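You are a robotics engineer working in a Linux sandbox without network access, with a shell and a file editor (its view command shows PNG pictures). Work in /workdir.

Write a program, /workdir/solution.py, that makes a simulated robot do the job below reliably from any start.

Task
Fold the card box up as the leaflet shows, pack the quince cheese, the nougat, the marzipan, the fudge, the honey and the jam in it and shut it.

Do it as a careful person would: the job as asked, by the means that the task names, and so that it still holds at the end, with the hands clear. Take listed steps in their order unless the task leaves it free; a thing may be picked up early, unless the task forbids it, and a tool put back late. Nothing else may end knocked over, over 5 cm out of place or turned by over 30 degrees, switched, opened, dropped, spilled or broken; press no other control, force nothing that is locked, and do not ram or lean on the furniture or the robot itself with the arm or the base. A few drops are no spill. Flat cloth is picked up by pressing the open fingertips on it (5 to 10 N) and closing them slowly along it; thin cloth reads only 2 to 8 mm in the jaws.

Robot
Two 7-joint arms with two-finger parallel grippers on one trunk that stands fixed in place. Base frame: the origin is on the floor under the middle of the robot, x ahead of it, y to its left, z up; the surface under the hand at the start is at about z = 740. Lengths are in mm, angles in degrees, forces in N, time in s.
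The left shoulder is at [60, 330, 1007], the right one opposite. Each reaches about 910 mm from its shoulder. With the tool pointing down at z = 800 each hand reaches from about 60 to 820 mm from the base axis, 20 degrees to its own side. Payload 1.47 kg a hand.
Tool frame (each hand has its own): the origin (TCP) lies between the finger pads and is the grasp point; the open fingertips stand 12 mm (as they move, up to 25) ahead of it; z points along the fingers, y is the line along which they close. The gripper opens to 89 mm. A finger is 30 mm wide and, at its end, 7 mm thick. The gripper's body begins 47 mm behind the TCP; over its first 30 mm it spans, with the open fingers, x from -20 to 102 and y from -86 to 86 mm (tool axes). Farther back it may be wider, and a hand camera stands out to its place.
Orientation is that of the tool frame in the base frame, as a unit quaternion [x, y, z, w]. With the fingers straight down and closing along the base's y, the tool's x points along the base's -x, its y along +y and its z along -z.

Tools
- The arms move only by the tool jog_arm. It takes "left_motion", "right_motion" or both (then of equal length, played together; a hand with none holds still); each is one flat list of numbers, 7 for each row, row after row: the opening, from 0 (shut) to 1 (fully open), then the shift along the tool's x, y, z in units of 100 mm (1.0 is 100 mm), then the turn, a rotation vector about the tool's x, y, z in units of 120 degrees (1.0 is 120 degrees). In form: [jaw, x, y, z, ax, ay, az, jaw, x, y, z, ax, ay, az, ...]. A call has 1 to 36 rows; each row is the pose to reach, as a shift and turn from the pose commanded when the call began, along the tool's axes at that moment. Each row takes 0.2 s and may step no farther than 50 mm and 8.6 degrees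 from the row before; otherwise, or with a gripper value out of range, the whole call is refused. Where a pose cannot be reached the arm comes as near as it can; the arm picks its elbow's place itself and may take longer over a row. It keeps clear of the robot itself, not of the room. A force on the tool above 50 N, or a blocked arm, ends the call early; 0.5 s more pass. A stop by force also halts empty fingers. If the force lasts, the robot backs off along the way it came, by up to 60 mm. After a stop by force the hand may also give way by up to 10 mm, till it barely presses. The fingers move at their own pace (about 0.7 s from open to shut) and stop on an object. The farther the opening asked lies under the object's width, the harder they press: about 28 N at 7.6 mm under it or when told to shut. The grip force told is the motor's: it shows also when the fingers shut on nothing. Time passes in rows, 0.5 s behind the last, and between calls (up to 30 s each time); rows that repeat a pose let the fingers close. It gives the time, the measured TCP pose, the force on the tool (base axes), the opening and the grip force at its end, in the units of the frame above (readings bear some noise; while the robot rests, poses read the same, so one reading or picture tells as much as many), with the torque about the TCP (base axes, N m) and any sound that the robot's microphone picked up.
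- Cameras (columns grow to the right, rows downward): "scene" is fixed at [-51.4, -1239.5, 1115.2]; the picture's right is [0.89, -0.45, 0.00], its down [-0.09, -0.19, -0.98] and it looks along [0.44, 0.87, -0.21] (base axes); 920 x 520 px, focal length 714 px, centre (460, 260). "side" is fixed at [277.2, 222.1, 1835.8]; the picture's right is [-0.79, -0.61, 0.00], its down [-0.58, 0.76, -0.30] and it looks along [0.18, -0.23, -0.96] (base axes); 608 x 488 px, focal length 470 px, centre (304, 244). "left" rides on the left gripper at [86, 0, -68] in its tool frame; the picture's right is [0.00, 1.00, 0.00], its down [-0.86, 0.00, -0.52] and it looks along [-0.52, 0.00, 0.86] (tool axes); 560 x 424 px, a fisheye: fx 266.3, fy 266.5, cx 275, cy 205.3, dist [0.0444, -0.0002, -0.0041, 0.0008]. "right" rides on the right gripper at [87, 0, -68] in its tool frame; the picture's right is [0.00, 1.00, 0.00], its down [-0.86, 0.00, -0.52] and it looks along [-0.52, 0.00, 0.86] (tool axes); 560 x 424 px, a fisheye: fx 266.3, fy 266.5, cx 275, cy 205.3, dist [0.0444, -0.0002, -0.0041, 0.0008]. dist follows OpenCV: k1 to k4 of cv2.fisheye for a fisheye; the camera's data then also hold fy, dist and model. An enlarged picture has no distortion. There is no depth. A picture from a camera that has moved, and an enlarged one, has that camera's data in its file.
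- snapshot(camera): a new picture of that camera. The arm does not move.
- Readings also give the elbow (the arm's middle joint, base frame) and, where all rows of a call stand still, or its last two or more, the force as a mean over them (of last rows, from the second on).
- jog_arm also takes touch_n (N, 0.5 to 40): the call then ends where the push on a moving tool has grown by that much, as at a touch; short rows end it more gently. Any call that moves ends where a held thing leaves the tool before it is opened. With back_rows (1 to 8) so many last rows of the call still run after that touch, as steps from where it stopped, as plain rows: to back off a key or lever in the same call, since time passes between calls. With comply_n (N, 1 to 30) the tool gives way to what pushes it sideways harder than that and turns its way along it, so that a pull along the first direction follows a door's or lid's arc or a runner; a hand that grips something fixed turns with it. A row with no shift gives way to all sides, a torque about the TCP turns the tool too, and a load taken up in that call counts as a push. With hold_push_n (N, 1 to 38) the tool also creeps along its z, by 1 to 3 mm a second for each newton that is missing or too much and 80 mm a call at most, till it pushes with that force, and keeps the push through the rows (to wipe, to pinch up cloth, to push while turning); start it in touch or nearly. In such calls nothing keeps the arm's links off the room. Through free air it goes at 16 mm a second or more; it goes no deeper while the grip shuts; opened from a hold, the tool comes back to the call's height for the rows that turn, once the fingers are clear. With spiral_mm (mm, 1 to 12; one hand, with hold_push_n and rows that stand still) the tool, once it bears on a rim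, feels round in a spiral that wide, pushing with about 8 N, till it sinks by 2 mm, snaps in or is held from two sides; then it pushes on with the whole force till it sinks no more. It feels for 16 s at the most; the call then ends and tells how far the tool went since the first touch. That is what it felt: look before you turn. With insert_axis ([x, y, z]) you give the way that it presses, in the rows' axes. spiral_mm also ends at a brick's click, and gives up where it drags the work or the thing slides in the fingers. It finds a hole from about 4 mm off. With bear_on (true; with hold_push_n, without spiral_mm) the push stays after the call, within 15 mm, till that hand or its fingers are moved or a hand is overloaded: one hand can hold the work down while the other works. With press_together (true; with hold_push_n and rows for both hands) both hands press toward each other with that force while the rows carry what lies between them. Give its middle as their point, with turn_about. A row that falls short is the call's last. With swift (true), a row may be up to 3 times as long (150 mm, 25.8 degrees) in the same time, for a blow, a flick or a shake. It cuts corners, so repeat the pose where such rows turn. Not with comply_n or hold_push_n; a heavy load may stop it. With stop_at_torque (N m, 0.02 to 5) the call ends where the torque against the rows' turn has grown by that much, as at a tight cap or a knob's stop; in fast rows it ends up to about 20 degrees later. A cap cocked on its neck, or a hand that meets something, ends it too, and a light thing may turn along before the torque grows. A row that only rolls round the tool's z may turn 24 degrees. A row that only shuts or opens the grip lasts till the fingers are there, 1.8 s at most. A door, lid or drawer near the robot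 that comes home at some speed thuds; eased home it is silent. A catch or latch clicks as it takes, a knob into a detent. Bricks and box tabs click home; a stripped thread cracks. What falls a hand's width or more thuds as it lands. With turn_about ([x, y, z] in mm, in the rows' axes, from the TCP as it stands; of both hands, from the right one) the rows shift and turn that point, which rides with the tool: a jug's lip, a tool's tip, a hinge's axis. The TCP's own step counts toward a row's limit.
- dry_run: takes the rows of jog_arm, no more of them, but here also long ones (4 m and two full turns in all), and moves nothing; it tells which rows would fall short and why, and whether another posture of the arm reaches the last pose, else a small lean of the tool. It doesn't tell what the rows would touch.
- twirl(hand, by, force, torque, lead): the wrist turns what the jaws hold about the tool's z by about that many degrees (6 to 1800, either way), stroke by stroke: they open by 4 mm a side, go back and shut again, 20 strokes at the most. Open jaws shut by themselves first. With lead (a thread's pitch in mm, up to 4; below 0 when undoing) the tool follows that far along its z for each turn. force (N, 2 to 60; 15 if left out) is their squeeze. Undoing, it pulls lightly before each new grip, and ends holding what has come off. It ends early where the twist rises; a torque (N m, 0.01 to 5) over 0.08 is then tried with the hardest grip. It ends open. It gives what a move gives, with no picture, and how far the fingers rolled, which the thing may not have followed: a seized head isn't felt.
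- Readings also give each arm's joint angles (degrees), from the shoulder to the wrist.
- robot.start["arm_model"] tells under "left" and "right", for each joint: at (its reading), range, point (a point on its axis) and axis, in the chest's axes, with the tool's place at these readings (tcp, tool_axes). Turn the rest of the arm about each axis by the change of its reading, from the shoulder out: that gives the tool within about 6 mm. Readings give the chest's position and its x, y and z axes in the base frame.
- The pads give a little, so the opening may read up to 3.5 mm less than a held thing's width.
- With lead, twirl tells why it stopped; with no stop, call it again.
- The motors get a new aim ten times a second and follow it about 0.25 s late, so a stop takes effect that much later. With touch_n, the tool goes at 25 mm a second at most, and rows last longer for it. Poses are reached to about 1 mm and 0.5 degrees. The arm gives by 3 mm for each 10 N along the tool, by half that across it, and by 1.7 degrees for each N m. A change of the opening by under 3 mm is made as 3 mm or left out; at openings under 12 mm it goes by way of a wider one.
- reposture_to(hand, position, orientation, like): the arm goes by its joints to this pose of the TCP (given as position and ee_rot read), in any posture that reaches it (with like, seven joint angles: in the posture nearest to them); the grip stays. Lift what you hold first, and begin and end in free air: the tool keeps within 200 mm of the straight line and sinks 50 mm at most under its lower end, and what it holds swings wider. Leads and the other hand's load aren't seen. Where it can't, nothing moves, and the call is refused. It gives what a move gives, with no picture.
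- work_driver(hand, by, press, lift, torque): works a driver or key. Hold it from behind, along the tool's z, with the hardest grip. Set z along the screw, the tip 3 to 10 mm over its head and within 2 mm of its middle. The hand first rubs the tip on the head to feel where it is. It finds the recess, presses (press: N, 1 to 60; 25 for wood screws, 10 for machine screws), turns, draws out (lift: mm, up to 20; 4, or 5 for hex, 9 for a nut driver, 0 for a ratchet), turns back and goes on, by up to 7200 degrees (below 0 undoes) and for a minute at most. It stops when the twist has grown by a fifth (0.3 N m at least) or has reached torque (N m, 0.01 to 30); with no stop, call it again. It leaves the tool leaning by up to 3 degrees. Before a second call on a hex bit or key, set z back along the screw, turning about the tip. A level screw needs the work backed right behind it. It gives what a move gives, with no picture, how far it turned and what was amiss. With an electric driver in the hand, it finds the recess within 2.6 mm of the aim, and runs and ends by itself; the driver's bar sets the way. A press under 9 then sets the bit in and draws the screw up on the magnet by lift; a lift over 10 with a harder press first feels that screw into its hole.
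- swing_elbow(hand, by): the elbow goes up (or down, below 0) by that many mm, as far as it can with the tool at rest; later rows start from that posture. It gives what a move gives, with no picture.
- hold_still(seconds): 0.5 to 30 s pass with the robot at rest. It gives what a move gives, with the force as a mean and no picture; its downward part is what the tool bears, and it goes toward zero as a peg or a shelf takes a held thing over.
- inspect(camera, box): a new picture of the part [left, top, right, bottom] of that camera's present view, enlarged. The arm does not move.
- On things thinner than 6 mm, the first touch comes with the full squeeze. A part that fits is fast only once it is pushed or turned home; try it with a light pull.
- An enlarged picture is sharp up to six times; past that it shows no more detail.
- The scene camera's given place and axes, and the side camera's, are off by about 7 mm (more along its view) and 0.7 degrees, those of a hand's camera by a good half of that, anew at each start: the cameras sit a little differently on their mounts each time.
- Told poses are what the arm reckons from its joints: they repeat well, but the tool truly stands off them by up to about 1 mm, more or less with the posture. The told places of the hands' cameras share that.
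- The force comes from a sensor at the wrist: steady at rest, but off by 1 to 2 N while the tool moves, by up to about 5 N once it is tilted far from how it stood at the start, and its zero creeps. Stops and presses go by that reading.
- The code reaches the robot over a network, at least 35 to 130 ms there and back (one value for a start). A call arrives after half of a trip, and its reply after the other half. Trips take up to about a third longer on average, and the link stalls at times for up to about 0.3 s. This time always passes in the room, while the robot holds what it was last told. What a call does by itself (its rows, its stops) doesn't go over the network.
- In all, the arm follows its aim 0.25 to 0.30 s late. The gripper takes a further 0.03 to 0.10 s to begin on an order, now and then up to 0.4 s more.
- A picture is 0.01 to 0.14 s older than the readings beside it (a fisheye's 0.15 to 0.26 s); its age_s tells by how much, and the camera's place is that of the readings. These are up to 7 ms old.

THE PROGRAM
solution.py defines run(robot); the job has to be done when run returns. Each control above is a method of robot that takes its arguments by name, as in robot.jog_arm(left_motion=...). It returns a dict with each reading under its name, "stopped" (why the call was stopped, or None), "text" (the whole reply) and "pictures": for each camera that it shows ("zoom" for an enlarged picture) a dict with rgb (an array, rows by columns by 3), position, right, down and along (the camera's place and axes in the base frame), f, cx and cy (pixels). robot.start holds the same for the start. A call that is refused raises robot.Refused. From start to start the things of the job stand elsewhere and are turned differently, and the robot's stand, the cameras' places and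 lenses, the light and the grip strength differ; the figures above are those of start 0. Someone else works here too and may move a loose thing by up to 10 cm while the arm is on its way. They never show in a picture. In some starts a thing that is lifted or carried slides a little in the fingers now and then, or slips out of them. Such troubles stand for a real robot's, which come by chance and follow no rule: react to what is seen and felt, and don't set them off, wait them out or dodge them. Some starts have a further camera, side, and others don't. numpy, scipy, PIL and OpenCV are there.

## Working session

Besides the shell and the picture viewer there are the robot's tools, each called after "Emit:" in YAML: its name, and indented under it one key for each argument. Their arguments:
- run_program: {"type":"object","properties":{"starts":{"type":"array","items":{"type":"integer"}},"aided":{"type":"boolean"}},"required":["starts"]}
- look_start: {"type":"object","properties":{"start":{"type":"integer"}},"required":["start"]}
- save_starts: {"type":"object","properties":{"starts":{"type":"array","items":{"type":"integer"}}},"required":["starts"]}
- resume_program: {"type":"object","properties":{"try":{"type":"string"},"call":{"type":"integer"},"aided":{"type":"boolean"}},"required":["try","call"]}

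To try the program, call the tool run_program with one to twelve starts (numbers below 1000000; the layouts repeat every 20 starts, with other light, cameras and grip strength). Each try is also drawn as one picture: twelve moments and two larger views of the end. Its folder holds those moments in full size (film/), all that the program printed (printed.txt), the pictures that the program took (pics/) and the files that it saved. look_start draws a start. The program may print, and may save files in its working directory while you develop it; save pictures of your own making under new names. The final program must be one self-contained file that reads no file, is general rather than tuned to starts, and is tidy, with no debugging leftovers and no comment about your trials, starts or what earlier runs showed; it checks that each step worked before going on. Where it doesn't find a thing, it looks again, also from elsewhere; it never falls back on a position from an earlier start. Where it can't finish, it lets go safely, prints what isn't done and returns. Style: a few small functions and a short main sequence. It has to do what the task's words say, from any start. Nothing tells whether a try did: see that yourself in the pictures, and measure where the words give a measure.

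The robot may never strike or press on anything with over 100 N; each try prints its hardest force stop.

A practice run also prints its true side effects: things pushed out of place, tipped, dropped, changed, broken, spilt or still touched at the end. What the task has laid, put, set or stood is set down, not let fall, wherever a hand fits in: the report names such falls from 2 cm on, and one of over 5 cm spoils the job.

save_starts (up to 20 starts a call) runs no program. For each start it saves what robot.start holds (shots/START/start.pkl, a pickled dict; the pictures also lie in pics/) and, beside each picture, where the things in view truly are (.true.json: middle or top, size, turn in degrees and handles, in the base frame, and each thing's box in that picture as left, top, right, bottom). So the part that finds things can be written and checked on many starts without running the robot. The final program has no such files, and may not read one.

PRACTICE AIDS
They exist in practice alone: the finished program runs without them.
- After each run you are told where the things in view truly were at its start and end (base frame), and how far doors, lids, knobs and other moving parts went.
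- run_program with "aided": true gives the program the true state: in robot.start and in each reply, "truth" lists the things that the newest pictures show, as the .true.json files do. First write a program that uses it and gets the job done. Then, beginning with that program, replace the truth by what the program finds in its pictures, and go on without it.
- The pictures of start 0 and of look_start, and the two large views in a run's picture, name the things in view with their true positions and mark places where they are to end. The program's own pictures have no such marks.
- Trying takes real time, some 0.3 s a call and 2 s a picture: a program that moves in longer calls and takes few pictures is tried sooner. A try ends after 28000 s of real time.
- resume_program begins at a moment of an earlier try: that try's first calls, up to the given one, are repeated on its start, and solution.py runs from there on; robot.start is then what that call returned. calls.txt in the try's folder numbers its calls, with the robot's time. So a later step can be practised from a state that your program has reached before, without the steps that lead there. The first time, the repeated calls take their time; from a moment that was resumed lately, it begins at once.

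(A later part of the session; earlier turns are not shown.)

```bash
cd /workdir; cat src/a_arms.py src/b_vision.py
```

```text
"""Fold the card box, pack the six sweets and shut the lid.

Places on the box are (u, v, z): u across it, v from its middle toward the lid, z over the table.
"""
import re
from dataclasses import dataclass, field, replace

import cv2
import numpy as np
from scipy.optimize import least_squares
from scipy.spatial.transform import Rotation

U, V, Z = np.eye(3)
SIDE = {'left': 1, 'right': -1}
OPEN = 88.9
NO_PUSH = np.zeros(3)
POINTING_DOWN = np.diag([-1.0, 1.0, -1.0])


class Failed(Exception):
    """A step did not work."""


# ---------------------------------------------------------------- geometry

def vec(*parts):
    return np.array(parts, float)


def cos_sin(degrees):
    return np.cos(np.radians(degrees)), np.sin(np.radians(degrees))


def turned(rotvec):
    return Rotation.from_rotvec(rotvec, degrees=True).as_matrix()


def arc(out, degrees):
    """The level direction `out`, swung up by that angle."""
    c, s = cos_sin(degrees)
    return out * c + Z * s


def finger_reach(opening):
    """How far the fingertips stand ahead of the TCP."""
    return np.sqrt(55 ** 2 - (opening / 2 - 9) ** 2) - 30


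@dataclass
class Pose:
    """A hand's place, axes and opening, and the force that it is to exert there."""
    p: np.ndarray
    axes: np.ndarray
    opening: float
    push: np.ndarray = field(default_factory=NO_PUSH.copy)

    def shifted(self, by):
        return replace(self, p=self.p + by, push=NO_PUSH)

    def toward(self, other, part):
        turn = Rotation.from_matrix(self.axes.T @ other.axes).as_rotvec(degrees=True)
        return Pose(self.p + (other.p - self.p) * part, self.axes @ turned(turn * part),
                    self.opening + (other.opening - self.opening) * part)


@dataclass
class Frame:
    """A place on the table and a heading; for the box also the angles of its creases."""
    origin: np.ndarray
    yaw: float = 0.0
    folds: dict = field(default_factory=dict)

    @property
    def axes(self):
        return turned(Z * self.yaw)

    def at(self, points):
        return self.origin + np.asarray(points, float) @ self.axes.T

    def local(self, points):
        return (points - self.origin) @ self.axes

    def folded(self, folds):
        return replace(self, folds={**self.folds, **folds})

    def toward(self, other, part):
        return replace(self, origin=self.origin + (other.origin - self.origin) * part,
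                       yaw=self.yaw + (other.yaw - self.yaw) * part)

    def pose(self, tip, yaw=0, lean=(0, 0), opening=0, pad=(0, 0, 0), push=NO_PUSH):
        """Fingertips at `tip`, or with `pad` only the finger on that side; the hand leans toward +u, +v."""
        axes = self.axes @ turned([-lean[1], lean[0], 0]) @ turned(Z * yaw) @ POINTING_DOWN
        finger = np.sign(axes[:, 1] @ self.axes @ pad)
        offset = vec(0, finger * opening / 2, finger_reach(opening))
        return Pose(self.at(tip) - axes @ offset, axes, opening, self.axes @ push)


# ---------------------------------------------------------------- arms

def shoulder(hand):
    return vec(60, 330 * SIDE[hand])


def shoulder_angle(hand, pose):
    ahead, aside = (pose.p - 250 * pose.axes[:, 2])[:2] - shoulder(hand)
    return np.degrees(np.arctan2(-SIDE[hand] * aside, ahead))


def wrist_angle(hand, pose):
    """About what the last joint reads in this pose; it ends at 175 degrees either way."""
    yaw = np.degrees(np.arctan2(pose.axes[1, 0] + pose.axes[0, 1], pose.axes[0, 0] - pose.axes[1, 1])) + 180
    return (shoulder_angle(hand, pose) + SIDE[hand] * yaw) % 360 - 180


class Arms:
    """Moves the hands through poses in the base frame, allowing for the arms' give."""

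    def __init__(self, robot):
        self.robot = robot
        self.reading = robot.start
        self.model = robot.start['arm_model']
        self.sent = {hand: self.measured(hand) for hand in SIDE}
        self.aim = dict(self.sent)
        self.clicks = 0

    def measured(self, hand):
        axes = Rotation.from_quat(self.reading[hand + '_ee_rot']).as_matrix()
        return Pose(vec(*self.reading[hand + '_position']), axes, self.reading[hand + '_gripper_width'])

    def force(self, hand):
        return vec(*self.reading[hand + '_ft_force'])

    def holds(self, hand):
        return self.reading[hand + '_gripper_force'] > 8 and self.reading[hand + '_gripper_width'] > 1.5

    def give(self, hand, push):
        """How far the arm yields when it exerts this force."""
        model = self.model[hand]
        turns = np.subtract(self.reading[hand + '_joint angles'], model['at'])
        axes, shift, joints = np.eye(3), np.zeros(3), []
        for axis, point, turn in zip(np.array(model['axis']), np.array(model['point']), turns):
            joints.append((axes @ axis, axes @ point + shift))
            step = turned(axis * turn)
            axes, shift = axes @ step, shift + axes @ (point - step @ point)
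        tcp = axes @ model['tcp'] + shift
        levers = np.array([np.cross(axis, tcp - point) for axis, point in joints])
        return 1e-6 * levers.T @ levers @ push + push * min(0.26, 8.8 / (np.linalg.norm(push) + 1e-9))

    def rows(self, ways, speed):
        """Cuts the hands' ways, played together, into rows that hold a pose for each hand."""
        rows = [dict(self.sent)]
        for i in range(max(map(len, ways.values()))):
            start, end, count = rows[-1], dict(rows[-1]), 1
            for hand, way in ways.items():
                self.aim[hand] = pose = way[min(i, len(way) - 1)]
                end[hand] = pose.shifted(self.give(hand, pose.push))
                turn = np.degrees(Rotation.from_matrix(start[hand].axes.T @ pose.axes).magnitude())
                count = max(count, np.linalg.norm(end[hand].p - start[hand].p) / (0.2 * speed), turn / 8.4)
            count = int(np.ceil(count - 1e-6))
            rows += [{hand: start[hand].toward(end[hand], k / count) for hand in SIDE} for k in range(1, count + 1)]
        return rows[1:]

    def motion(self, hand, rows):
        base, numbers = self.sent[hand], []
        for pose in (row[hand] for row in rows):
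            turn = Rotation.from_matrix(base.axes.T @ pose.axes).as_rotvec(degrees=True)
            numbers += [np.clip(pose.opening / OPEN, 0, 1), *(pose.p - base.p) @ base.axes / 100, *turn / 120]
        return [float(number) for number in numbers]

    def go(self, ways, speed=200, touch=None, carrying=False):
        """Moves each named hand through its pose or poses. With `touch` (N), tells whether it met something."""
        rows = self.rows({hand: way if isinstance(way, list) else [way] for hand, way in ways.items()}, speed)
        hands = list(ways)
        while rows:
            part = rows[:36]
            orders = {hand + '_motion': self.motion(hand, part) for hand in hands}
            self.note(self.robot.jog_arm(**orders, **({'touch_n': touch} if touch else {})))
            stopped = self.reading['stopped'] or ''
            if not stopped and 'out of reach' not in self.reading['text']:
                self.sent, rows = dict(part[-1]), rows[36:]
                continue
            self.sent = {hand: replace(self.measured(hand), opening=part[-1][hand].opening) for hand in SIDE}
            if 'left the tool' in stopped and not carrying:
                rows, hands = rows[int(re.search(r'row (\d+)', stopped)[1]) - 1:], list(SIDE)
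                rows = [{hand: self.sent[hand].toward(rows[0][hand], 0.5) for hand in SIDE}] + rows
                continue
            self.aim = dict(self.sent)
            if touch and 'force' in stopped:
                return True
            raise Failed(stopped or 'a pose is out of reach')
        return False

    def note(self, reading):
        self.reading = reading
        self.clicks += reading['text'].count('click')

    def travel(self, hand, pose):
        """Goes through free air to this pose, elbow up."""
        like = [shoulder_angle(hand, pose), 0, 0, 120, 0, 60, np.clip(wrist_angle(hand, pose), -170, 170)]
        try:
            self.reading = self.robot.reposture_to(
                hand=hand, position=pose.p.tolist(), orientation=Rotation.from_matrix(pose.axes).as_quat().tolist(),
                like=[float(angle) for angle in like])
        except self.robot.Refused as refusal:
            raise Failed(str(refusal))
        there = self.measured(hand) if self.reading['stopped'] else pose
        self.sent[hand] = self.aim[hand] = replace(there, opening=self.sent[hand].opening)
        if self.reading['stopped']:
            raise Failed(self.reading['stopped'])

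    def swing(self, hand, pose):
        """A way to this pose that keeps off the shoulder and turns the way round that the wrist allows."""
        start = self.sent[hand]
        turn = SIDE[hand] * (wrist_angle(hand, pose) - shoulder_angle(hand, pose)
                             - wrist_angle(hand, start) + shoulder_angle(hand, start))
        unturned = replace(pose, axes=turned(-Z * turn) @ pose.axes)
        way = []
        for part in (0.2, 0.4, 0.6, 0.8):
            step = start.toward(unturned, part)
            out = vec(*step.p[:2] - shoulder(hand), 0)
            way.append(Pose(step.p + out * max(0, 245 / np.linalg.norm(out) - 1),
                            turned(Z * turn * part) @ step.axes, step.opening))
        return way + [pose]

    def wait(self, seconds):
        self.note(self.robot.hold_still(seconds=seconds))

    def rise(self, hand, z):
        """Stops pushing, lets go of what the hand holds and goes straight up."""
        pose = self.aim[hand].shifted(0)
        way = [pose]
        if self.holds(hand):
            pose = replace(pose, opening=min(OPEN, self.measured(hand).opening + 14))
            way += [pose] * 4
        self.go({hand: way + [pose.shifted(Z * max(1, z - pose.p[2]))]})


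# ---------------------------------------------------------------- the card

def card_panels():
    """Each panel's parent, a point of its crease, the way it extends from there, and its flat outline."""
    def both_sides(*half):
        return list(half) + [(-u, v) for u, v in reversed(half)]

    panels = {
        'base': (None, (0, 0), V, both_sides((106.5, -91.5), (106.5, 91.5))),
        'front': ('base', (0, -91.5), -V, both_sides((106.5, -91.5), (106.5, -142.6))),
        'rim': ('front', (0, -142.6), -V, both_sides((104, -142.6), (104, -149.6))),
        'inner': ('rim', (0, -149.6), -V,
                  both_sides((104, -149.6), (101, -198), (76, -198), (76, -201), (42, -201), (42, -198))),
        'back': ('base', (0, 91.5), V, both_sides((106.5, 91.5), (106.5, 142.5))),
        'lid': ('back', (0, 142.5), V, both_sides((102, 142.5), (102, 315.5))),
        'flap': ('lid', (0, 315.5), V, both_sides((97.5, 315.5), (85.5, 359))),
    }
    ear = [(109, 88), (155.6, 88), (155.6, 127), (145.5, 147), (109, 147)]
    wing = [(102, 149.5), (117, 155.5), (133, 174), (144.5, 197), (144.5, 293), (102, 309)]
    for s in (1, -1):
        panels['side', s] = ('base', (s * 106.5, 0), s * U,
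                             [(s * 106.5, -88), (s * 157.6, -88), (s * 157.6, 88), (s * 106.5, 88)])
        panels['wing', s] = ('lid', (s * 102, 0), s * U, [(s * u, v) for u, v in wing])
        for e in (1, -1):
            panels['ear', s, e] = (('side', s), (0, e * 88), e * V, [(s * u, e * v) for u, v in ear])
    return panels


def along_edges(outline, step=5):
    """Points round an outline, and the direction of the edge at each."""
    corners = np.array(outline, float)
    points, directions = [], []
    for a, b in zip(corners, np.roll(corners, -1, axis=0)):
        count = int(np.ceil(np.linalg.norm(b - a) / step))
        points += [a + (b - a) * k / count for k in range(count)]
        directions += [(b - a) / np.linalg.norm(b - a)] * count
    return np.pad(points, ((0, 0), (0, 1))), np.pad(directions, ((0, 0), (0, 1)))


PANELS = card_panels()
EDGES = {name: along_edges(panel[3]) for name, panel in PANELS.items()}
CARD = 3.0


def card_faces(box, slide=0.0):
    """The outlines of all panels' faces in the base frame; `slide` moves each point along its edge."""
    placed, faces = {None: (np.eye(3), np.zeros(3))}, []
    for name, (parent, crease, out, _) in PANELS.items():
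        crease = vec(*crease, CARD / 2)
        fold = turned(np.cross(out, Z) * box.folds.get(name, 0))
        axes, shift = placed[parent]
        axes, shift = placed[name] = axes @ fold, shift + axes @ (crease - fold @ crease)
        points, directions = EDGES[name]
        faces += [(points + slide * directions + Z * z) @ axes.T + shift for z in (0, CARD)]
    return [box.at(face) for face in faces]


# ---------------------------------------------------------------- seeing

@dataclass
class Camera:
    """How a hand camera truly sits (shift and turn in its own axes) and how it sees the table's colour."""
    mount: np.ndarray = field(default_factory=lambda: np.zeros(6))
    table_tint: np.ndarray = None


class Picture:
    def __init__(self, data, camera):
        self.data, self.camera = data, camera
        smooth = cv2.GaussianBlur(data['rgb'].astype(np.float32), (0, 0), 0.7) + 2
        red, green, blue = np.log(smooth).transpose(2, 0, 1)
        tint = np.dstack([red - blue, 2 * green - red - blue, np.log(smooth.mean(axis=2))])
        if camera.table_tint is None:
            camera.table_tint = np.median(tint[(tint[..., 0] < -0.02) & (tint[..., 2] > 3.9)], axis=0)
        self.warm, self.green, self.light = (tint - camera.table_tint).transpose(2, 0, 1)
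        self.lit = self.light > -1.1
        self.table = self.lit & (self.warm < 0.15) & (abs(self.green) < 0.15)
        self.brown = self.warm + 6 * np.minimum(cv2.GaussianBlur(self.green, (0, 0), 1), 0)
        self.card = self.lit * np.clip((self.brown - 0.33) / 0.25, -1, 1)

    def pixels(self, points, mount=None):
        mount = self.camera.mount if mount is None else mount
        data = self.data
        axes = np.column_stack([data['right'], data['down'], data['along']])
        x, y, z = np.moveaxis(((points - data['position']) @ axes - mount[:3]) @ turned(mount[3:]), -1, 0)
        radius = np.hypot(x, y) + 1e-9
        angle = np.arctan2(radius, z)
        scale = angle * np.polyval([*data['dist'][::-1], 1], angle ** 2) / radius
        return np.stack([data['cx'] + data['f'] * x * scale, data['cy'] + data['fy'] * y * scale], axis=-1)

    def covered(self, faces, zoom=1):
        """The part of the picture that these outlines fill."""
        mask = np.zeros(np.multiply(self.lit.shape, zoom), np.uint8)
        for face in faces:
            corners = ((self.pixels(face) + 0.5) * zoom - 0.5) * 16
            cv2.fillPoly(mask, [corners.round().astype(np.int32)], 1, shift=4)
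        return mask


def sample(image, pixels, outside=0):
    pixels = pixels.astype(np.float32)
    return cv2.remap(image.astype(np.float32), pixels[..., 0], pixels[..., 1], cv2.INTER_LINEAR, borderValue=outside)


def card_edges(picture, box, reach):
    """Where the card ends near the box's expected outline: point numbers, pixels, normals, number sought."""
    faces = card_faces(box)
    mask = picture.covered(faces, zoom=4)
    spots = picture.pixels(np.vstack(faces))
    normals = (picture.pixels(np.vstack(card_faces(box, 1.0))) - spots) @ [[0, 1], [-1, 0]]
    normals /= np.linalg.norm(normals, axis=1, keepdims=True) + 1e-9

    def across(steps):
        return spots[:, None] + normals[:, None] * np.asarray(steps)[:, None]

    normals[sample(mask, across([2]) * 4 + 1.5)[:, 0] > 0.5] *= -1
    inside = sample(mask, across([-4, -1, 0.6, 2, 5]) * 4 + 1.5, 0.5)
    on_outline = (abs(inside - [1, 1, 0, 0, 0]) < 0.4).all(axis=1)
    steps = np.arange(-reach - 3, reach + 4.0)
    brown = sample(np.where(picture.lit, picture.brown, np.nan), across(steps), np.nan)
    before, after = brown[:, 3:-4], brown[:, 4:-3]
    crossing = (brown[:, :-7] > 0.45) & (before >= 0.33) & (after < 0.33) & (brown[:, 7:] < 0.2)
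    nearest = np.where(crossing, abs(steps[3:-4] + 0.5), np.inf).argmin(axis=1)
    found = np.flatnonzero(on_outline & crossing.any(axis=1))
    before, after = before[found, nearest[found]], after[found, nearest[found]]
    offsets = steps[3:-4][nearest[found]] + (before - 0.33) / (before - after)
    sought = (on_outline & np.isfinite(brown).all(axis=1)).sum()
    return found, spots[found] + normals[found] * offsets[:, None], normals[found], sought


def fit_card(pictures, box, loose=(), cameras=(), reaches=(14, 6, 3, 2)):
    """Fits the box's place, the creases named in `loose` and the mounts of `cameras` to the card's outline.

    Returns the box and the share of its outline that was seen there.
    """
    def unpack(x):
        folds = {name: box.folds.get(name, 0) + turn for name, turn in zip(loose, x[3:])}
        mounts = dict(zip(map(id, cameras), x[3 + len(loose):].reshape(-1, 6)))
        return replace(box, origin=box.origin + [x[0], x[1], 0], yaw=box.yaw + x[2]).folded(folds), mounts

    def misfit(x):
        guess, mounts = unpack(x)
        points = np.vstack(card_faces(guess))
        errors = [((picture.pixels(points[found], mounts.get(id(picture.camera))) - spots) * normals).sum(axis=1)
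                  for picture, (found, spots, normals, _) in zip(pictures, edges)]
        return np.concatenate([*errors, x / spread])

    spread = np.array([30, 30, 10] + [10] * len(loose) + [2, 2, 2, 0.2, 0.2, 0.2] * len(cameras))
    x = np.concatenate([np.zeros(3 + len(loose)), *[camera.mount for camera in cameras]])
    for reach in reaches:
        edges = [card_edges(picture, unpack(x)[0], reach) for picture in pictures]
        x = least_squares(misfit, x, loss='soft_l1', f_scale=reach / 6, x_scale=spread, max_nfev=12).x
        for camera in cameras:
            camera.mount = unpack(x)[1][id(camera)]
    return unpack(x)[0], sum(len(edge[0]) for edge in edges) / (sum(edge[3] for edge in edges) + 20)


def grid(centre, span, step):
    """A level square of points; rows run along x, columns along y."""
    steps = np.arange(-round(span / step), round(span / step) + 1) * step
    return centre + np.stack(np.meshgrid(steps, steps, [0.0], indexing='ij'), axis=-1)[:, :, 0]


def disc(radius):
    return cv2.getStructuringElement(cv2.MORPH_ELLIPSE, (2 * radius + 1,) * 2)


def stencil(mask, ring):
    """Weights that add up to 1 on the mask and to -1 on a ring round it."""
    inside = (mask > 0.5).astype(np.float32)
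    outside = cv2.dilate(inside, disc(ring)) - inside
    return inside / (inside.sum() + 1), outside / (outside.sum() + 1)


def best_shift(scores, step):
    place = np.unravel_index(scores.argmax(), scores.shape)
    return scores.max(), vec(*(np.array(place) - len(scores) // 2) * step, 0)


def search_card(pictures, box, span, turn):
    """The box's rough place, within `span` mm and `turn` degrees of where it was expected."""
    near, wide = grid(box.origin, 420, 6), grid(box.origin, 420 + span, 6)
    views = [(picture, picture.pixels(near), sample(picture.card, picture.pixels(wide)))
             for picture in pictures]
    guesses = []
    for yaw in box.yaw + np.arange(-turn, turn + 1, 4):
        faces, scores = card_faces(replace(box, yaw=yaw)), 0
        for picture, pixels, seen in views:
            inside, ring = stencil(sample(picture.covered(faces), pixels), 4)
            scores = scores + cv2.matchTemplate(seen, inside - ring, cv2.TM_CCORR)
        guesses.append((*best_shift(scores, 6), yaw))
    _, shift, yaw = max(guesses, key=lambda guess: guess[0])
    return replace(box, origin=box.origin + shift, yaw=yaw)


def likeliest_fold(pictures, box, crease):
    """The angle of that crease at which the box covers most card and least else; in doubt, the expected one."""
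    def agreement(angle):
        faces = card_faces(box.folded({crease: angle}))
        seen = sum((picture.card * picture.covered(faces)).sum() for picture in pictures)
        return seen - 2 * abs(angle - box.folds.get(crease, 0))

    return max(range(0, 121, 5), key=agreement)


# ---------------------------------------------------------------- the sweets

BLOCK, BAR, TIN = (56, 44, 20), (72, 30, 18), (48, 48, 22)
# Size; tint against the table's (warmest, least green, most green); place (u, v) and heading in the box.
SWEETS = {
    'quince cheese': (BLOCK, (1.33, -0.14, 0.08), (56, 44, 90)),
    'nougat': (BAR, (0.35, -0.02, 0.02), (-62, 38, 90)),
    'marzipan': (BAR, (0.40, -0.08, 0.62), (-8, 38, 90)),
    'fudge': (BLOCK, (1.25, -0.05, 0.67), (-62, -38, 90)),
    'honey': (TIN, (0.80, 0.00, 0.30), (3, -38, 90)),
    'jam': (TIN, (0.34, -1.34, -0.03), (61, -38, 0)),
}


def footprint(size):
    if size == TIN:
        return np.array([(*cos_sin(angle), 0) for angle in range(0, 360, 15)]) * size[0] / 2
    return along_edges(np.array([(1, 1), (1, -1), (-1, -1), (-1, 1)]) * size[:2] / 2, 8)[0]


def foreground(picture, box):
    """1 where neither table nor the box's card shows, -1 where one of them does, 0 where it is too dark to tell."""
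    on_box = cv2.dilate(picture.covered(card_faces(box)), np.ones((7, 7))) > 0
    contrast = np.hypot(np.maximum(picture.warm, 0), picture.green)
    contrast[on_box] = np.minimum(contrast, np.hypot((picture.warm - 0.7) * 0.7, (picture.green - 0.06) * 1.3))[on_box]
    contrast *= picture.lit | (picture.green < -0.6)
    thing = contrast > np.maximum(0.17, 0.42 * cv2.dilate(contrast, disc(3)))
    thing = cv2.morphologyEx(thing.astype(np.uint8), cv2.MORPH_CLOSE, disc(2))
    for outline in cv2.findContours(thing, cv2.RETR_LIST, cv2.CHAIN_APPROX_SIMPLE)[0]:
        if cv2.contourArea(outline) < 6000:
            cv2.fillPoly(thing, [outline], 1)
    return np.where(cv2.morphologyEx(thing, cv2.MORPH_OPEN, disc(2)), 1.0, np.where(picture.lit, -1.0, 0.0))


def match_shape(picture, things, spot, size):
    """Fits a sweet of this size that stands near `spot`: how well it fits, its frame and its tint."""
    step, top = 1.25, spot + Z * size[2]
    seen = sample(things, picture.pixels(grid(top, 80, step)))
    eye = picture.data['position'] - top
    half, fits = round(60 / step), []
    for yaw in [0] if size == TIN else range(0, 180, 4):
        upper = Frame(np.zeros(3), yaw).at(footprint(size))
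        lower = eye + (upper - Z * size[2] - eye) * eye[2] / (eye[2] + size[2])
        hull = cv2.convexHull(((np.vstack([upper, lower])[:, 1::-1] / step + half) * 16).astype(np.int32))
        inside, ring = stencil(cv2.fillConvexPoly(np.zeros((2 * half + 1,) * 2), hull, 1, shift=4), 5)
        scores = cv2.matchTemplate(seen, (inside - ring) / 2, cv2.TM_CCORR)
        fits.append((*best_shift(scores, step), yaw, inside > 0))
    score, shift, yaw, inside = max(fits, key=lambda fit: fit[0])
    pixels = picture.pixels(grid(top + shift, 60, step))
    warm, green = sample(picture.warm, pixels)[inside], sample(picture.green, pixels)[inside]
    return score, Frame(spot + shift, yaw), vec(np.percentile(warm, 85), *np.percentile(green, [15, 85]))


def in_box(box, point):
    u, v, _ = box.local(point)
    return 'front' in box.folds and abs(u) < 105 and abs(v) < 88


def spot_sweets(picture, box):
    """The sweets that lie below the camera: for each name, how well it matches and its frame."""
    things, eye = foreground(picture, box), picture.data['position']
    below = vec(*eye[:2], box.origin[2])
    points = grid(below + Z * 15, 1.1 * (eye - below)[2], 2)
    depth = 2 * cv2.distanceTransform((sample(things, picture.pixels(points)) > 0.5).astype(np.uint8), cv2.DIST_L2, 5)
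    depth = cv2.GaussianBlur(depth, (0, 0), 3)
    peaks = (depth == cv2.dilate(depth, np.ones((15, 15)))) & (depth > 7) & (depth < 32)
    found = {}
    for spot in points[peaks]:
        spot = vec(*spot[:2], below[2] + CARD * in_box(box, spot))
        fits = {size: match_shape(picture, things, spot, size) for size in (BLOCK, BAR, TIN)}
        scores = {name: fits[size][0] - 0.4 * np.linalg.norm(fits[size][2] - tint)
                  for name, (size, tint, _) in SWEETS.items()}
        name = max(scores, key=scores.get)
        if scores[name] > max(0.55, found.get(name, [0])[0]):
            found[name] = scores[name], fits[SWEETS[name][0]][1]
    return found
```

```bash
cd /workdir; cat src/c_bench.py src/d_fold.py
```

```text
# ---------------------------------------------------------------- the bench

MAP_STEP = 6
# Each hand's views of the table: fingertip place (x, y toward its own side, z) and yaw.
SURVEY = [(330, 430, 310, 40), (330, 130, 310, -10), (480, 120, 280, 90), (470, 150, 280, 180),
          (440, 40, 110, 270), (470, 250, 280, 270)]


class Bench:
    """The arms, and what their cameras have seen of the table, the box and the sweets."""

    def __init__(self, robot):
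        self.arms = Arms(robot)
        self.cameras = {hand: Camera() for hand in SIDE}
        self.box = Frame(vec(470, -20, 740))
        self.locked = set()
        self.sweets = {}
        self.map = grid(self.box.origin, 750, MAP_STEP)
        self.room = self.near = self.far = None

    def place(self, x, y, yaw=0):
        return Frame(vec(x, y, self.box.origin[2]), yaw)

    @property
    def folding_place(self):
        return self.place(min(max(430, self.near + 115), self.far - 200), 0)

    @property
    def creasing_place(self):
        return self.place(self.folding_place.origin[0], -110)

    @property
    def packing_place(self):
        return self.place(max(min(400, self.far - 285), self.near + 80), 20, -90)

    def picture(self, hand):
        self.arms.wait(0.5)
        return Picture(self.arms.robot.snapshot(camera=hand)['pictures'][hand], self.cameras[hand])

    def rest(self, hand, aside=250, z=250):
        """Takes the hand up and out to its own side, shut, with its camera on the box."""
        place = self.place(min(self.box.origin[0], 500), SIDE[hand] * aside)
        pose = place.pose(Z * z, SIDE[hand] * 270)
        if np.linalg.norm(pose.p - self.arms.aim[hand].p) > 5:
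            self.arms.rise(hand, place.origin[2] + 150)
            self.arms.travel(hand, pose)
        if self.arms.sent[hand].opening > 0:
            self.arms.go({hand: [pose] * 2})

    def withdraw(self, *place):
        """Rests both hands; the one that holds the card down goes last."""
        for hand in sorted(SIDE, key=lambda hand: -self.arms.aim[hand].push[2]):
            self.rest(hand, *place)

    def tour(self, shift=0):
        """Pictures of the whole table."""
        pictures = []
        self.withdraw()
        for hand, side in SIDE.items():
            for x, y, z, yaw in SURVEY:
                if z > 250 or not self.box.folds:
                    self.arms.travel(hand, self.place(x - shift, side * (y + shift), side * yaw).pose(Z * z))
                    pictures.append(self.picture(hand))
            self.rest(hand)
        return pictures

    def note_sweets(self, pictures, *names):
        """Keeps the best sighting in these pictures of each named sweet, or of all; returns the names seen."""
        best = {}
        for picture in pictures:
            for name, (score, frame) in spot_sweets(picture, self.box).items():
                if name in (names or SWEETS) and score > best.get(name, 0):
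                    best[name], self.sweets[name] = score, frame
        return set(best)

    def survey(self):
        """Finds the blank, the sweets and the free table, and learns how the cameras sit."""
        for shift in (0, 30, -30):
            pictures = self.tour(shift)
            rough = search_card(pictures[1::len(SURVEY)], self.box, 260, 64)
            self.box, share = fit_card(pictures, rough, cameras=list(self.cameras.values()))
            if share > 0.6 and self.note_sweets(pictures) == set(SWEETS):
                return self.map_table(pictures)
        raise Failed('the blank and the six sweets were not all found')

    def map_table(self, pictures):
        """Works out each place's distance from the table's edges and the leaflet, and where these stand."""
        faces = card_faces(self.box)
        top = sum(sample(picture.table | picture.covered(faces), picture.pixels(self.map)) > 0.5 for picture in pictures)
        top = cv2.morphologyEx((top > 0).astype(np.uint8), cv2.MORPH_OPEN, disc(2))
        labels = cv2.connectedComponents(cv2.morphologyEx(top, cv2.MORPH_CLOSE, disc(8)))[1]
        top = (labels == np.bincount(labels[labels > 0]).argmax()).astype(np.uint8)
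        inside, outside = (cv2.distanceTransform(mask, cv2.DIST_L2, 5) for mask in (top, 1 - top))
        self.room = MAP_STEP * (inside - outside)
        x, y = self.map[:, 0, 0], self.map[0, :, 1]
        self.near = np.median(x[top.argmax(axis=0)[top.any(axis=0)]])
        self.far = x[top[:, abs(y - 60) < 260].mean(axis=1) > 0.97].max()

    def room_at(self, points):
        return sample(self.room, (points - self.map[0, 0])[None, :, 1::-1] / MAP_STEP, -99)[0]

    def look(self, creases=(), expected=None):
        """Rests the hands and measures where the box is and how far these creases are folded."""
        for place in ((250, 250), (200, 330), (330, 300)):
            self.withdraw(*place)
            pictures = [self.picture(hand) for hand in SIDE]
            guesses = [self.box] + ([replace(expected, folds=self.box.folds)] if expected else [])
            box, share = max((self.measure(pictures, guess, creases) for guess in guesses), key=lambda fit: fit[1])
            if share > 0.45:
                self.box = box
                return
        raise Failed('the box was not found')

    def measure(self, pictures, guess, creases):
        box = search_card(pictures, guess, 150, 48)
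        for crease in creases:
            box = box.folded({crease: likeliest_fold(pictures, box, crease)})
        return fit_card(pictures, box, loose=[crease for crease in box.folds if crease not in self.locked])

    def attempt(self, action, done, creases={}, goal=None, tries=4):
        """Acts and looks till `done(box)`. The action should leave these creases at these angles, or the box at `goal`."""
        for _ in range(tries):
            try:
                action(self.arms, self.box)
            except Failed as failure:
                print('Interrupted:', failure)
            self.box = self.box.folded(creases)
            self.look(creases, goal)
            if done(self.box):
                return
        raise Failed(f'it did not work in {tries} tries')


# ---------------------------------------------------------------- moving the box

def feel_table(bench):
    """Touches the blank to learn the table's height."""
    arms, box = bench.arms, bench.box
    arms.travel('right', box.pose((0, -40, 100), -30))
    if not arms.go({'right': box.pose((0, -40, -20), -30)}, touch=3):
        raise Failed('the table was not felt')
    level = arms.measured('right').p[2] - finger_reach(0) - CARD
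    bench.box = replace(box, origin=vec(*box.origin[:2], level))


def way_to(box, goal):
    return [box.toward(goal, part) for part in np.linspace(0, 1, 7)[1:]]


def is_at(box, goal):
    return np.linalg.norm(box.origin - goal.origin) < 20 and abs(box.yaw - goal.yaw) < 4


def slide_blank(arms, box, goal):
    """Slides the flat blank with a fingertip of each hand."""
    def tip(hand, frame, z=CARD, force=0):
        spot = (0, 250 if hand == 'left' else -40, z)
        return frame.pose(spot, SIDE[hand] * 60, lean=(0, SIDE[hand] * 8), push=-Z * force)

    for hand in SIDE:
        arms.travel(hand, tip(hand, box, 100))
    arms.go({hand: tip(hand, box, 14) for hand in SIDE})
    arms.go({hand: tip(hand, box, force=10) for hand in SIDE}, 40)
    arms.go({hand: [tip(hand, frame, force=10) for frame in way_to(box, goal)] for hand in SIDE}, 60)
    arms.go({hand: [tip(hand, goal), tip(hand, goal, 20)] for hand in SIDE}, 40)


def front_grip(box, z=18, opening=0, force=0):
    return box.pose((0, -88, z), opening=opening, push=-Z * force)


def take_front(arms, box, force=0):
    """The right hand pinches the front wall, and presses the box down by it."""
    arms.travel('right', front_grip(box, 110))
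    arms.go({'right': [front_grip(box, 80, 36), front_grip(box, 18, 36), *[front_grip(box)] * 4]}, 120)
    if not arms.holds('right'):
        raise Failed('the front wall was missed')
    arms.go({'right': front_grip(box, force=force)})


def slide_box(arms, box, goal):
    take_front(arms, box)
    arms.go({'right': [front_grip(frame) for frame in way_to(box, goal)]}, 60)


# ---------------------------------------------------------------- folding

def pin_down(arms, box, hand, spot, lean, force, yaw=180):
    """Presses the card on the table with shut fingers; returns the pose that does so."""
    def tip(z, push=0):
        return box.pose((*spot, z), yaw, (0, lean), push=-Z * push)

    arms.travel(hand, tip(100))
    arms.go({hand: tip(14)})
    arms.go({hand: [tip(5.5), tip(5.5, 18)]}, 40)
    pin = Pose(arms.measured(hand).p, tip(0).axes, 0, -Z * 24)
    arms.go({hand: pin})
    pin.push = pin.push * force / max(arms.force(hand)[2], 21)
    arms.go({hand: pin})
    return pin


@dataclass
class Flap:
    """A panel that one hand folds up with its outer finger, while the other hand pins the card down."""
    arms: Arms
    box: Frame
    pin: Pose
    hinge: np.ndarray
    out: np.ndarray
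    length: float
    hand: str
    yaw: float
    opening: float = 60

    def pad(self, reach, z, lean=5, push=NO_PUSH, opening=None):
        """The outer finger's pad this far out from the crease and this high."""
        return self.box.pose(self.hinge + self.out * reach + Z * z, self.yaw, self.out[:2] * lean,
                             self.opening if opening is None else opening, self.out, push)

    def behind(self, angle, radius, lean, force):
        """The pad on the back of the panel, which stands at that angle."""
        normal = arc(self.out, angle + 90)
        spot = radius * arc(self.out, angle) + (Z - normal) * CARD / 2
        return self.pad(spot @ self.out, spot[2], lean, force * normal)

    def go(self, way, speed=60):
        """Goes this way, and braces the pinning hand against what it pushes with."""
        other = next(hand for hand in SIDE if hand != self.hand)
        pins = [replace(self.pin, push=self.pin.push - 0.6 * pose.push * (1, 1, 0)) for pose in way]
        self.arms.go({self.hand: way, other: pins}, speed)

    def bend(self, *stages, speed=60):
        self.go([self.behind(*stage) for stage in stages], speed)

    def approach(self, stand_off=9):
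        self.arms.travel(self.hand, self.pad(self.length + stand_off, 100))
        self.arms.go({self.hand: [self.pad(self.length + stand_off, z) for z in (40, 8)]})

    def lift(self, force, top=75, fade=(1, 0.75, 0.5, 0.25), lag=(0, 2, 6)):
        """Presses on the flat panel's edge, so that friction takes the edge up along its arc."""
        edge = self.pad(self.length, 0, push=-2 * Z - force * self.out)
        self.go([self.pad(self.length + 9, 0, push=-2 * Z), self.pad(self.length, 0, push=-2 * Z), edge], 40)
        offset = (self.arms.measured(self.hand).p - edge.p) @ self.box.axes @ self.out
        way = []
        for angle in [angle for angle in (0, 6, 12, 19, 26, 33, 40, 47, 54, 62, 75) if angle <= top]:
            c, s = cos_sin(angle)
            push = (4 * min(1, angle / 12) * arc(self.out, angle + 90)
                    - force * np.interp(angle, (12, 28, 45, 75), fade) * arc(self.out, angle))
            way.append(self.pad(self.length * c + offset, self.length * s - np.interp(angle, (45, 62, 75), lag), push=push))
        self.go(way)

    def stand_up(self, angle, force, **lifting):
        """Brings the panel from this angle to nearly upright."""
        self.approach()
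        if angle < 30:
            self.lift(force, **lifting)
        else:
            self.bend((angle - 15, self.length - 6, 5, 0), (75, self.length - 8, 5, 4))


def fold_side(arms, box, s):
    """Folds a side wall far over, so that it springs back to upright."""
    pin = pin_down(arms, box, 'left', (-s * 66, 35), 22, 30, 100 - s * 55)
    side = Flap(arms, box, pin, vec(s * 106.5, -10, 0), s * U, 51.5, 'right', -90)
    side.stand_up(box.folds.get(('side', s), 0), 18)
    side.bend((90, 38, 8, 6), (110, 38, 14, 6), (131, 40, 20, 6))
    side.bend((140, 42, 16, 14), (147, 42, 14, 14), speed=40)
    arms.wait(2)
    side.bend((147, 42, 14, 9))
    arms.wait(5)
    side.bend((130, 42, 14, 5), (105, 40, 12, 3), (75, 45, 8, 0), (55, 48, 8, 0), speed=80)


def fold_ear(arms, box, hand, s, e, angle, seconds):
    """Sweeps an ear in with shut fingers, then opens them astride the side wall and bends the ear far over."""
    def sweep(angle, radius, z=7):
        c, n = cos_sin(angle)
        along, inward = vec(-s * n, e * c, 0), vec(-s * c, -e * n, 0)
        tip = vec(s * 106.5, e * 88, z) + radius * along - 16.5 * inward
        return box.pose(tip, e * (90 - s * (90 - max(angle, 0))), -8 * inward[:2])

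    def astride(u, v, opening, z=20):
        return box.pose((s * u, e * (v + 15), z), e * 90, opening=opening, pad=-s * U)

    u, v = vec(106.5, 88) + vec(*cos_sin(angle)) @ [[1.5, 34], [-34, 1.5]]
    arms.travel(hand, sweep(-35, 46, 110))
    arms.go({hand: sweep(-35, 46)})
    arms.go({hand: [sweep(-10, 46), sweep(15, 46), sweep(35, 44), sweep(60, 36), sweep(80, 28, 9),
                    astride(82, 90, 10, 14), astride(84, 90, 25, 18), astride(84, 90, 38), astride(86, 80, 38),
                    astride(86, 78, 26), astride(88, 62, 23), astride(u, v, 111 - u)]}, 80)
    arms.wait(seconds)
    arms.go({hand: [astride(86, 70, 25), astride(86, 88, 25), astride(86, 112, 25), astride(86, 112, 25, 110)]}, 80)
    arms.go({hand: [astride(86, 112, 0, 110)] * 2})


def fold_front_ear(arms, box, s):
    pin_down(arms, box, 'left', (0, 60), 28, 28)
    fold_ear(arms, box, 'right', s, -1, 148, 2)


def fold_back_ear(arms, box, s):
    take_front(arms, box, 15)
    fold_ear(arms, box, 'left', s, 1, 160, 8)


def fold_inner_wall(arms, box):
    """Creases the front's inner wall beforehand, so that it will roll over the wall."""
    pin = pin_down(arms, box, 'left', (0, 60), 28, 32)
    inner = Flap(arms, box, pin, vec(0, -143.5, 0), -V, 53.5, 'right', 180, 86)
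    inner.stand_up(box.folds.get('rim', 0), 20, fade=(1, 0.45, 0.2, 0), lag=(0, 1, 4))
    inner.bend((90, 38, 8, 5), (110, 38, 14, 5), (128, 40, 20, 5))
    arms.wait(4)
    inner.bend((100, 40, 12, 3), (65, 45, 8, 0), (45, 48, 8, 0), speed=80)


def roll_front(arms, box):
    """Stands the front wall up, rolls its inner wall over the ears and presses the tabs into their slots."""
    def span(outer, inner, z, lean, push):
        """The outer finger `outer` mm inside the crease, the inner one at `inner` and height z."""
        c, s = cos_sin(lean)
        return wall.pad(-outer, z - (inner - outer) * s / c, lean, vec(0, *push), (inner - outer) / c)

    pin = pin_down(arms, box, 'left', (0, 60), 28, 32)
    wall = Flap(arms, box, pin, vec(0, -91.5, 0), -V, 55, 'right', 180, 86)
    wall.approach(40)
    wall.lift(18, top=62)
    wall.go([wall.pad(15, 46, 12, vec(0, 5, 1)), wall.pad(5, 44, 20, 5 * V),
             *[wall.pad(5, 44, lean, 4 * V) for lean in (32, 45, 58)],
             *[wall.pad(5, 44, 58, 4 * V, opening) for opening in (76, 68, 68, 68, 68)]])
    for stage in ((-5, 34, 82, 44, (3, 0)), (-5, 36, 70, 33, (3, -2)), (-5, 35, 60, 24, (2, -4)),
                  (-4, 32, 50, 14, (2, -5)), (-3, 25, 38, 4, (2, -5)), (-2, 16, 26, 0, (1, -3))):
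        wall.go([span(*stage)], 40)
    press_tabs(arms, box)


def press_tabs(arms, box):
    """Pinches the double wall low down and draws it up a little, which lets the tabs click home."""
    stages = [(-3, 20, 27), (-3, 12, 31), (-3, 8, 31), *[(-2, 8, 26)] * 2, *[(-2, 8, 22)] * 2, *[(-2, 9, 18)] * 2,
              *[(-2, 10, 14)] * 2, *[(0, 11, 8)] * 2, *[(3, 11, 0)] * 3, *[(3, 16, 0)] * 3, *[(-12, 14, 30)] * 3]
    arms.go({'right': [box.pose((0, inward - 91.5, z), 180, opening=opening, pad=-V) for inward, z, opening in stages]}, 30)


def fold_wing(arms, box, s):
    pin = pin_down(arms, box, 'right', (-s * 55, 200), -25, 29)
    wing = Flap(arms, box, pin, vec(s * 102, 245, 0), s * U, 42.5, 'left', 270)
    wing.stand_up(box.folds.get(('wing', s), 0), 21)
    wing.bend((90, 29, 15, 5), (112, 29, 15, 8))
    arms.wait(2)
    wing.bend((100, 29, 15, 2), (80, 29, 15, 2), (45, 33, 12, 0), speed=80)


def fold_flap(arms, box):
    """Lifts the lid's flap, then bends it far over with shut fingers, so that it springs back to just past upright."""
    def shut_behind(angle, force=0, radius=35):
        normal = arc(V, angle + 90)
        tip = flap.hinge + radius * arc(V, angle) + (Z - normal) * CARD / 2 + 15 * V
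        return box.pose(tip, 270, (0, 8), push=force * normal)

    pin = pin_down(arms, box, 'right', (0, 185), -30, 33)
    flap = Flap(arms, box, pin, vec(0, 315.5, 0), V, 43, 'left', 180)
    flap.stand_up(box.folds.get('flap', 0), 24)
    flap.bend((90, 32, 15, 5), (112, 32, 15, 8))
    flap.bend((100, 32, 15, 2), (80, 32, 15, 2), (45, 34, 12, 0), speed=80)
    arms.rise('left', box.origin[2] + 110)
    beside = shut_behind(20, radius=52)
    arms.go({'left': [beside.shifted(70 * Z), beside]})
    flap.go([shut_behind(angle, 3) for angle in range(45, 155, 20)] + [shut_behind(165, 6)])
    arms.wait(7)
    flap.go([shut_behind(angle) for angle in (145, 125, 105, 85, 70)], 100)


def raise_lid(arms, box):
    """Lifts the lid by its flap, then pushes it over from below, so that the back wall stays well up."""
    hinge = vec(0, 91.5, CARD / 2)

    def at_flap(angle, opening, up=16, pull=0):
        tip = hinge + 224 * arc(V, angle) + up * arc(V, angle + 97)
        return box.pose(tip, 180, (0, -angle - 7), opening, push=pull * (arc(V, angle) + 0.4 * arc(V, angle + 90)))

    def under(tip, lean=50):
        return box.pose(tip, 180, (0, lean), 86, V)

    take_front(arms, box, 15)
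    start = box.folds.get('back', 0)
    if start < 10:
        arms.travel('left', at_flap(0, 0, 110))
        arms.go({'left': [at_flap(0, 30, 80), at_flap(0, 30), *[at_flap(0, 0)] * 4]})
        if not arms.holds('left'):
            raise Failed('the flap was missed')
        arms.go({'left': [at_flap(angle, 0, pull=3) for angle in range(8, 49, 8)]}, 120)
        arms.wait(3)
        arms.go({'left': [*[at_flap(angle, 0) for angle in (38, 30, 22, 14)], *[at_flap(14, 40)] * 3, at_flap(14, 40, 55)]}, 150)
    else:
        arms.travel('left', under((0, 380, 200), 10))
    arms.go({'left': [under((0, 360, 100), 10), under((0, 350, 40), 45), under((0, 335, 14), 45), under((0, 298, 14), 45)]})
    arms.go({'left': [*[under(hinge + 207 * arc(V, angle), 45) for angle in range(14, 45, 10)],
                      *[under(hinge + 205 * arc(V, angle)) for angle in range(54, 95, 10)],
                      under(hinge + 203 * arc(V, 105))]}, 120)
    arms.wait(7)
    arms.go({'left': [*[under(hinge + 205 * arc(V, angle)) for angle in range(95, 54, -10)],
                      under(hinge + 290 * arc(V, 50)), box.pose((0, 360, 220), 180, (0, 10), 60)]}, 150)


def crease(bench, action, name, expected, least, *which):
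    """Folds one crease, till it rests at `least` degrees or more."""
    bench.attempt(lambda arms, box: action(arms, box, *which), lambda box: box.folds[name] >= least, {name: expected})


def slide(bench, action, goal):
    if not is_at(bench.box, goal):
        bench.attempt(lambda arms, box: action(arms, box, goal), lambda box: is_at(box, goal), goal=goal)


def latch_front(bench):
    tray = dict.fromkeys([('side', 1), ('side', -1), ('ear', 1, -1), ('ear', -1, -1), 'front', 'rim', 'inner'], 90)
    before = bench.arms.clicks
    bench.attempt(roll_front, lambda box: bench.arms.clicks >= before + 2, tray, tries=1)
    bench.box, bench.locked = bench.box.folded(tray), set(tray)


def fold_tray(bench):
    for s in (1, -1):
        crease(bench, fold_side, ('side', s), 86, 76, s)
    for s in (1, -1):
        crease(bench, fold_front_ear, ('ear', s, -1), 80, 45, s)
    crease(bench, fold_inner_wall, 'rim', 65, 45)
    latch_front(bench)
    for s in (1, -1):
        crease(bench, fold_back_ear, ('ear', s, 1), 90, 45, s)


def fold_lid(bench):
    slide(bench, slide_box, bench.creasing_place)
    for s in (1, -1):
        crease(bench, fold_wing, ('wing', s), 65, 50, s)
    crease(bench, fold_flap, 'flap', 97, 88)
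    bench.attempt(raise_lid, lambda box: box.folds['back'] >= 25, {'back': 38, 'lid': 6})
    slide(bench, slide_box, bench.packing_place)
```

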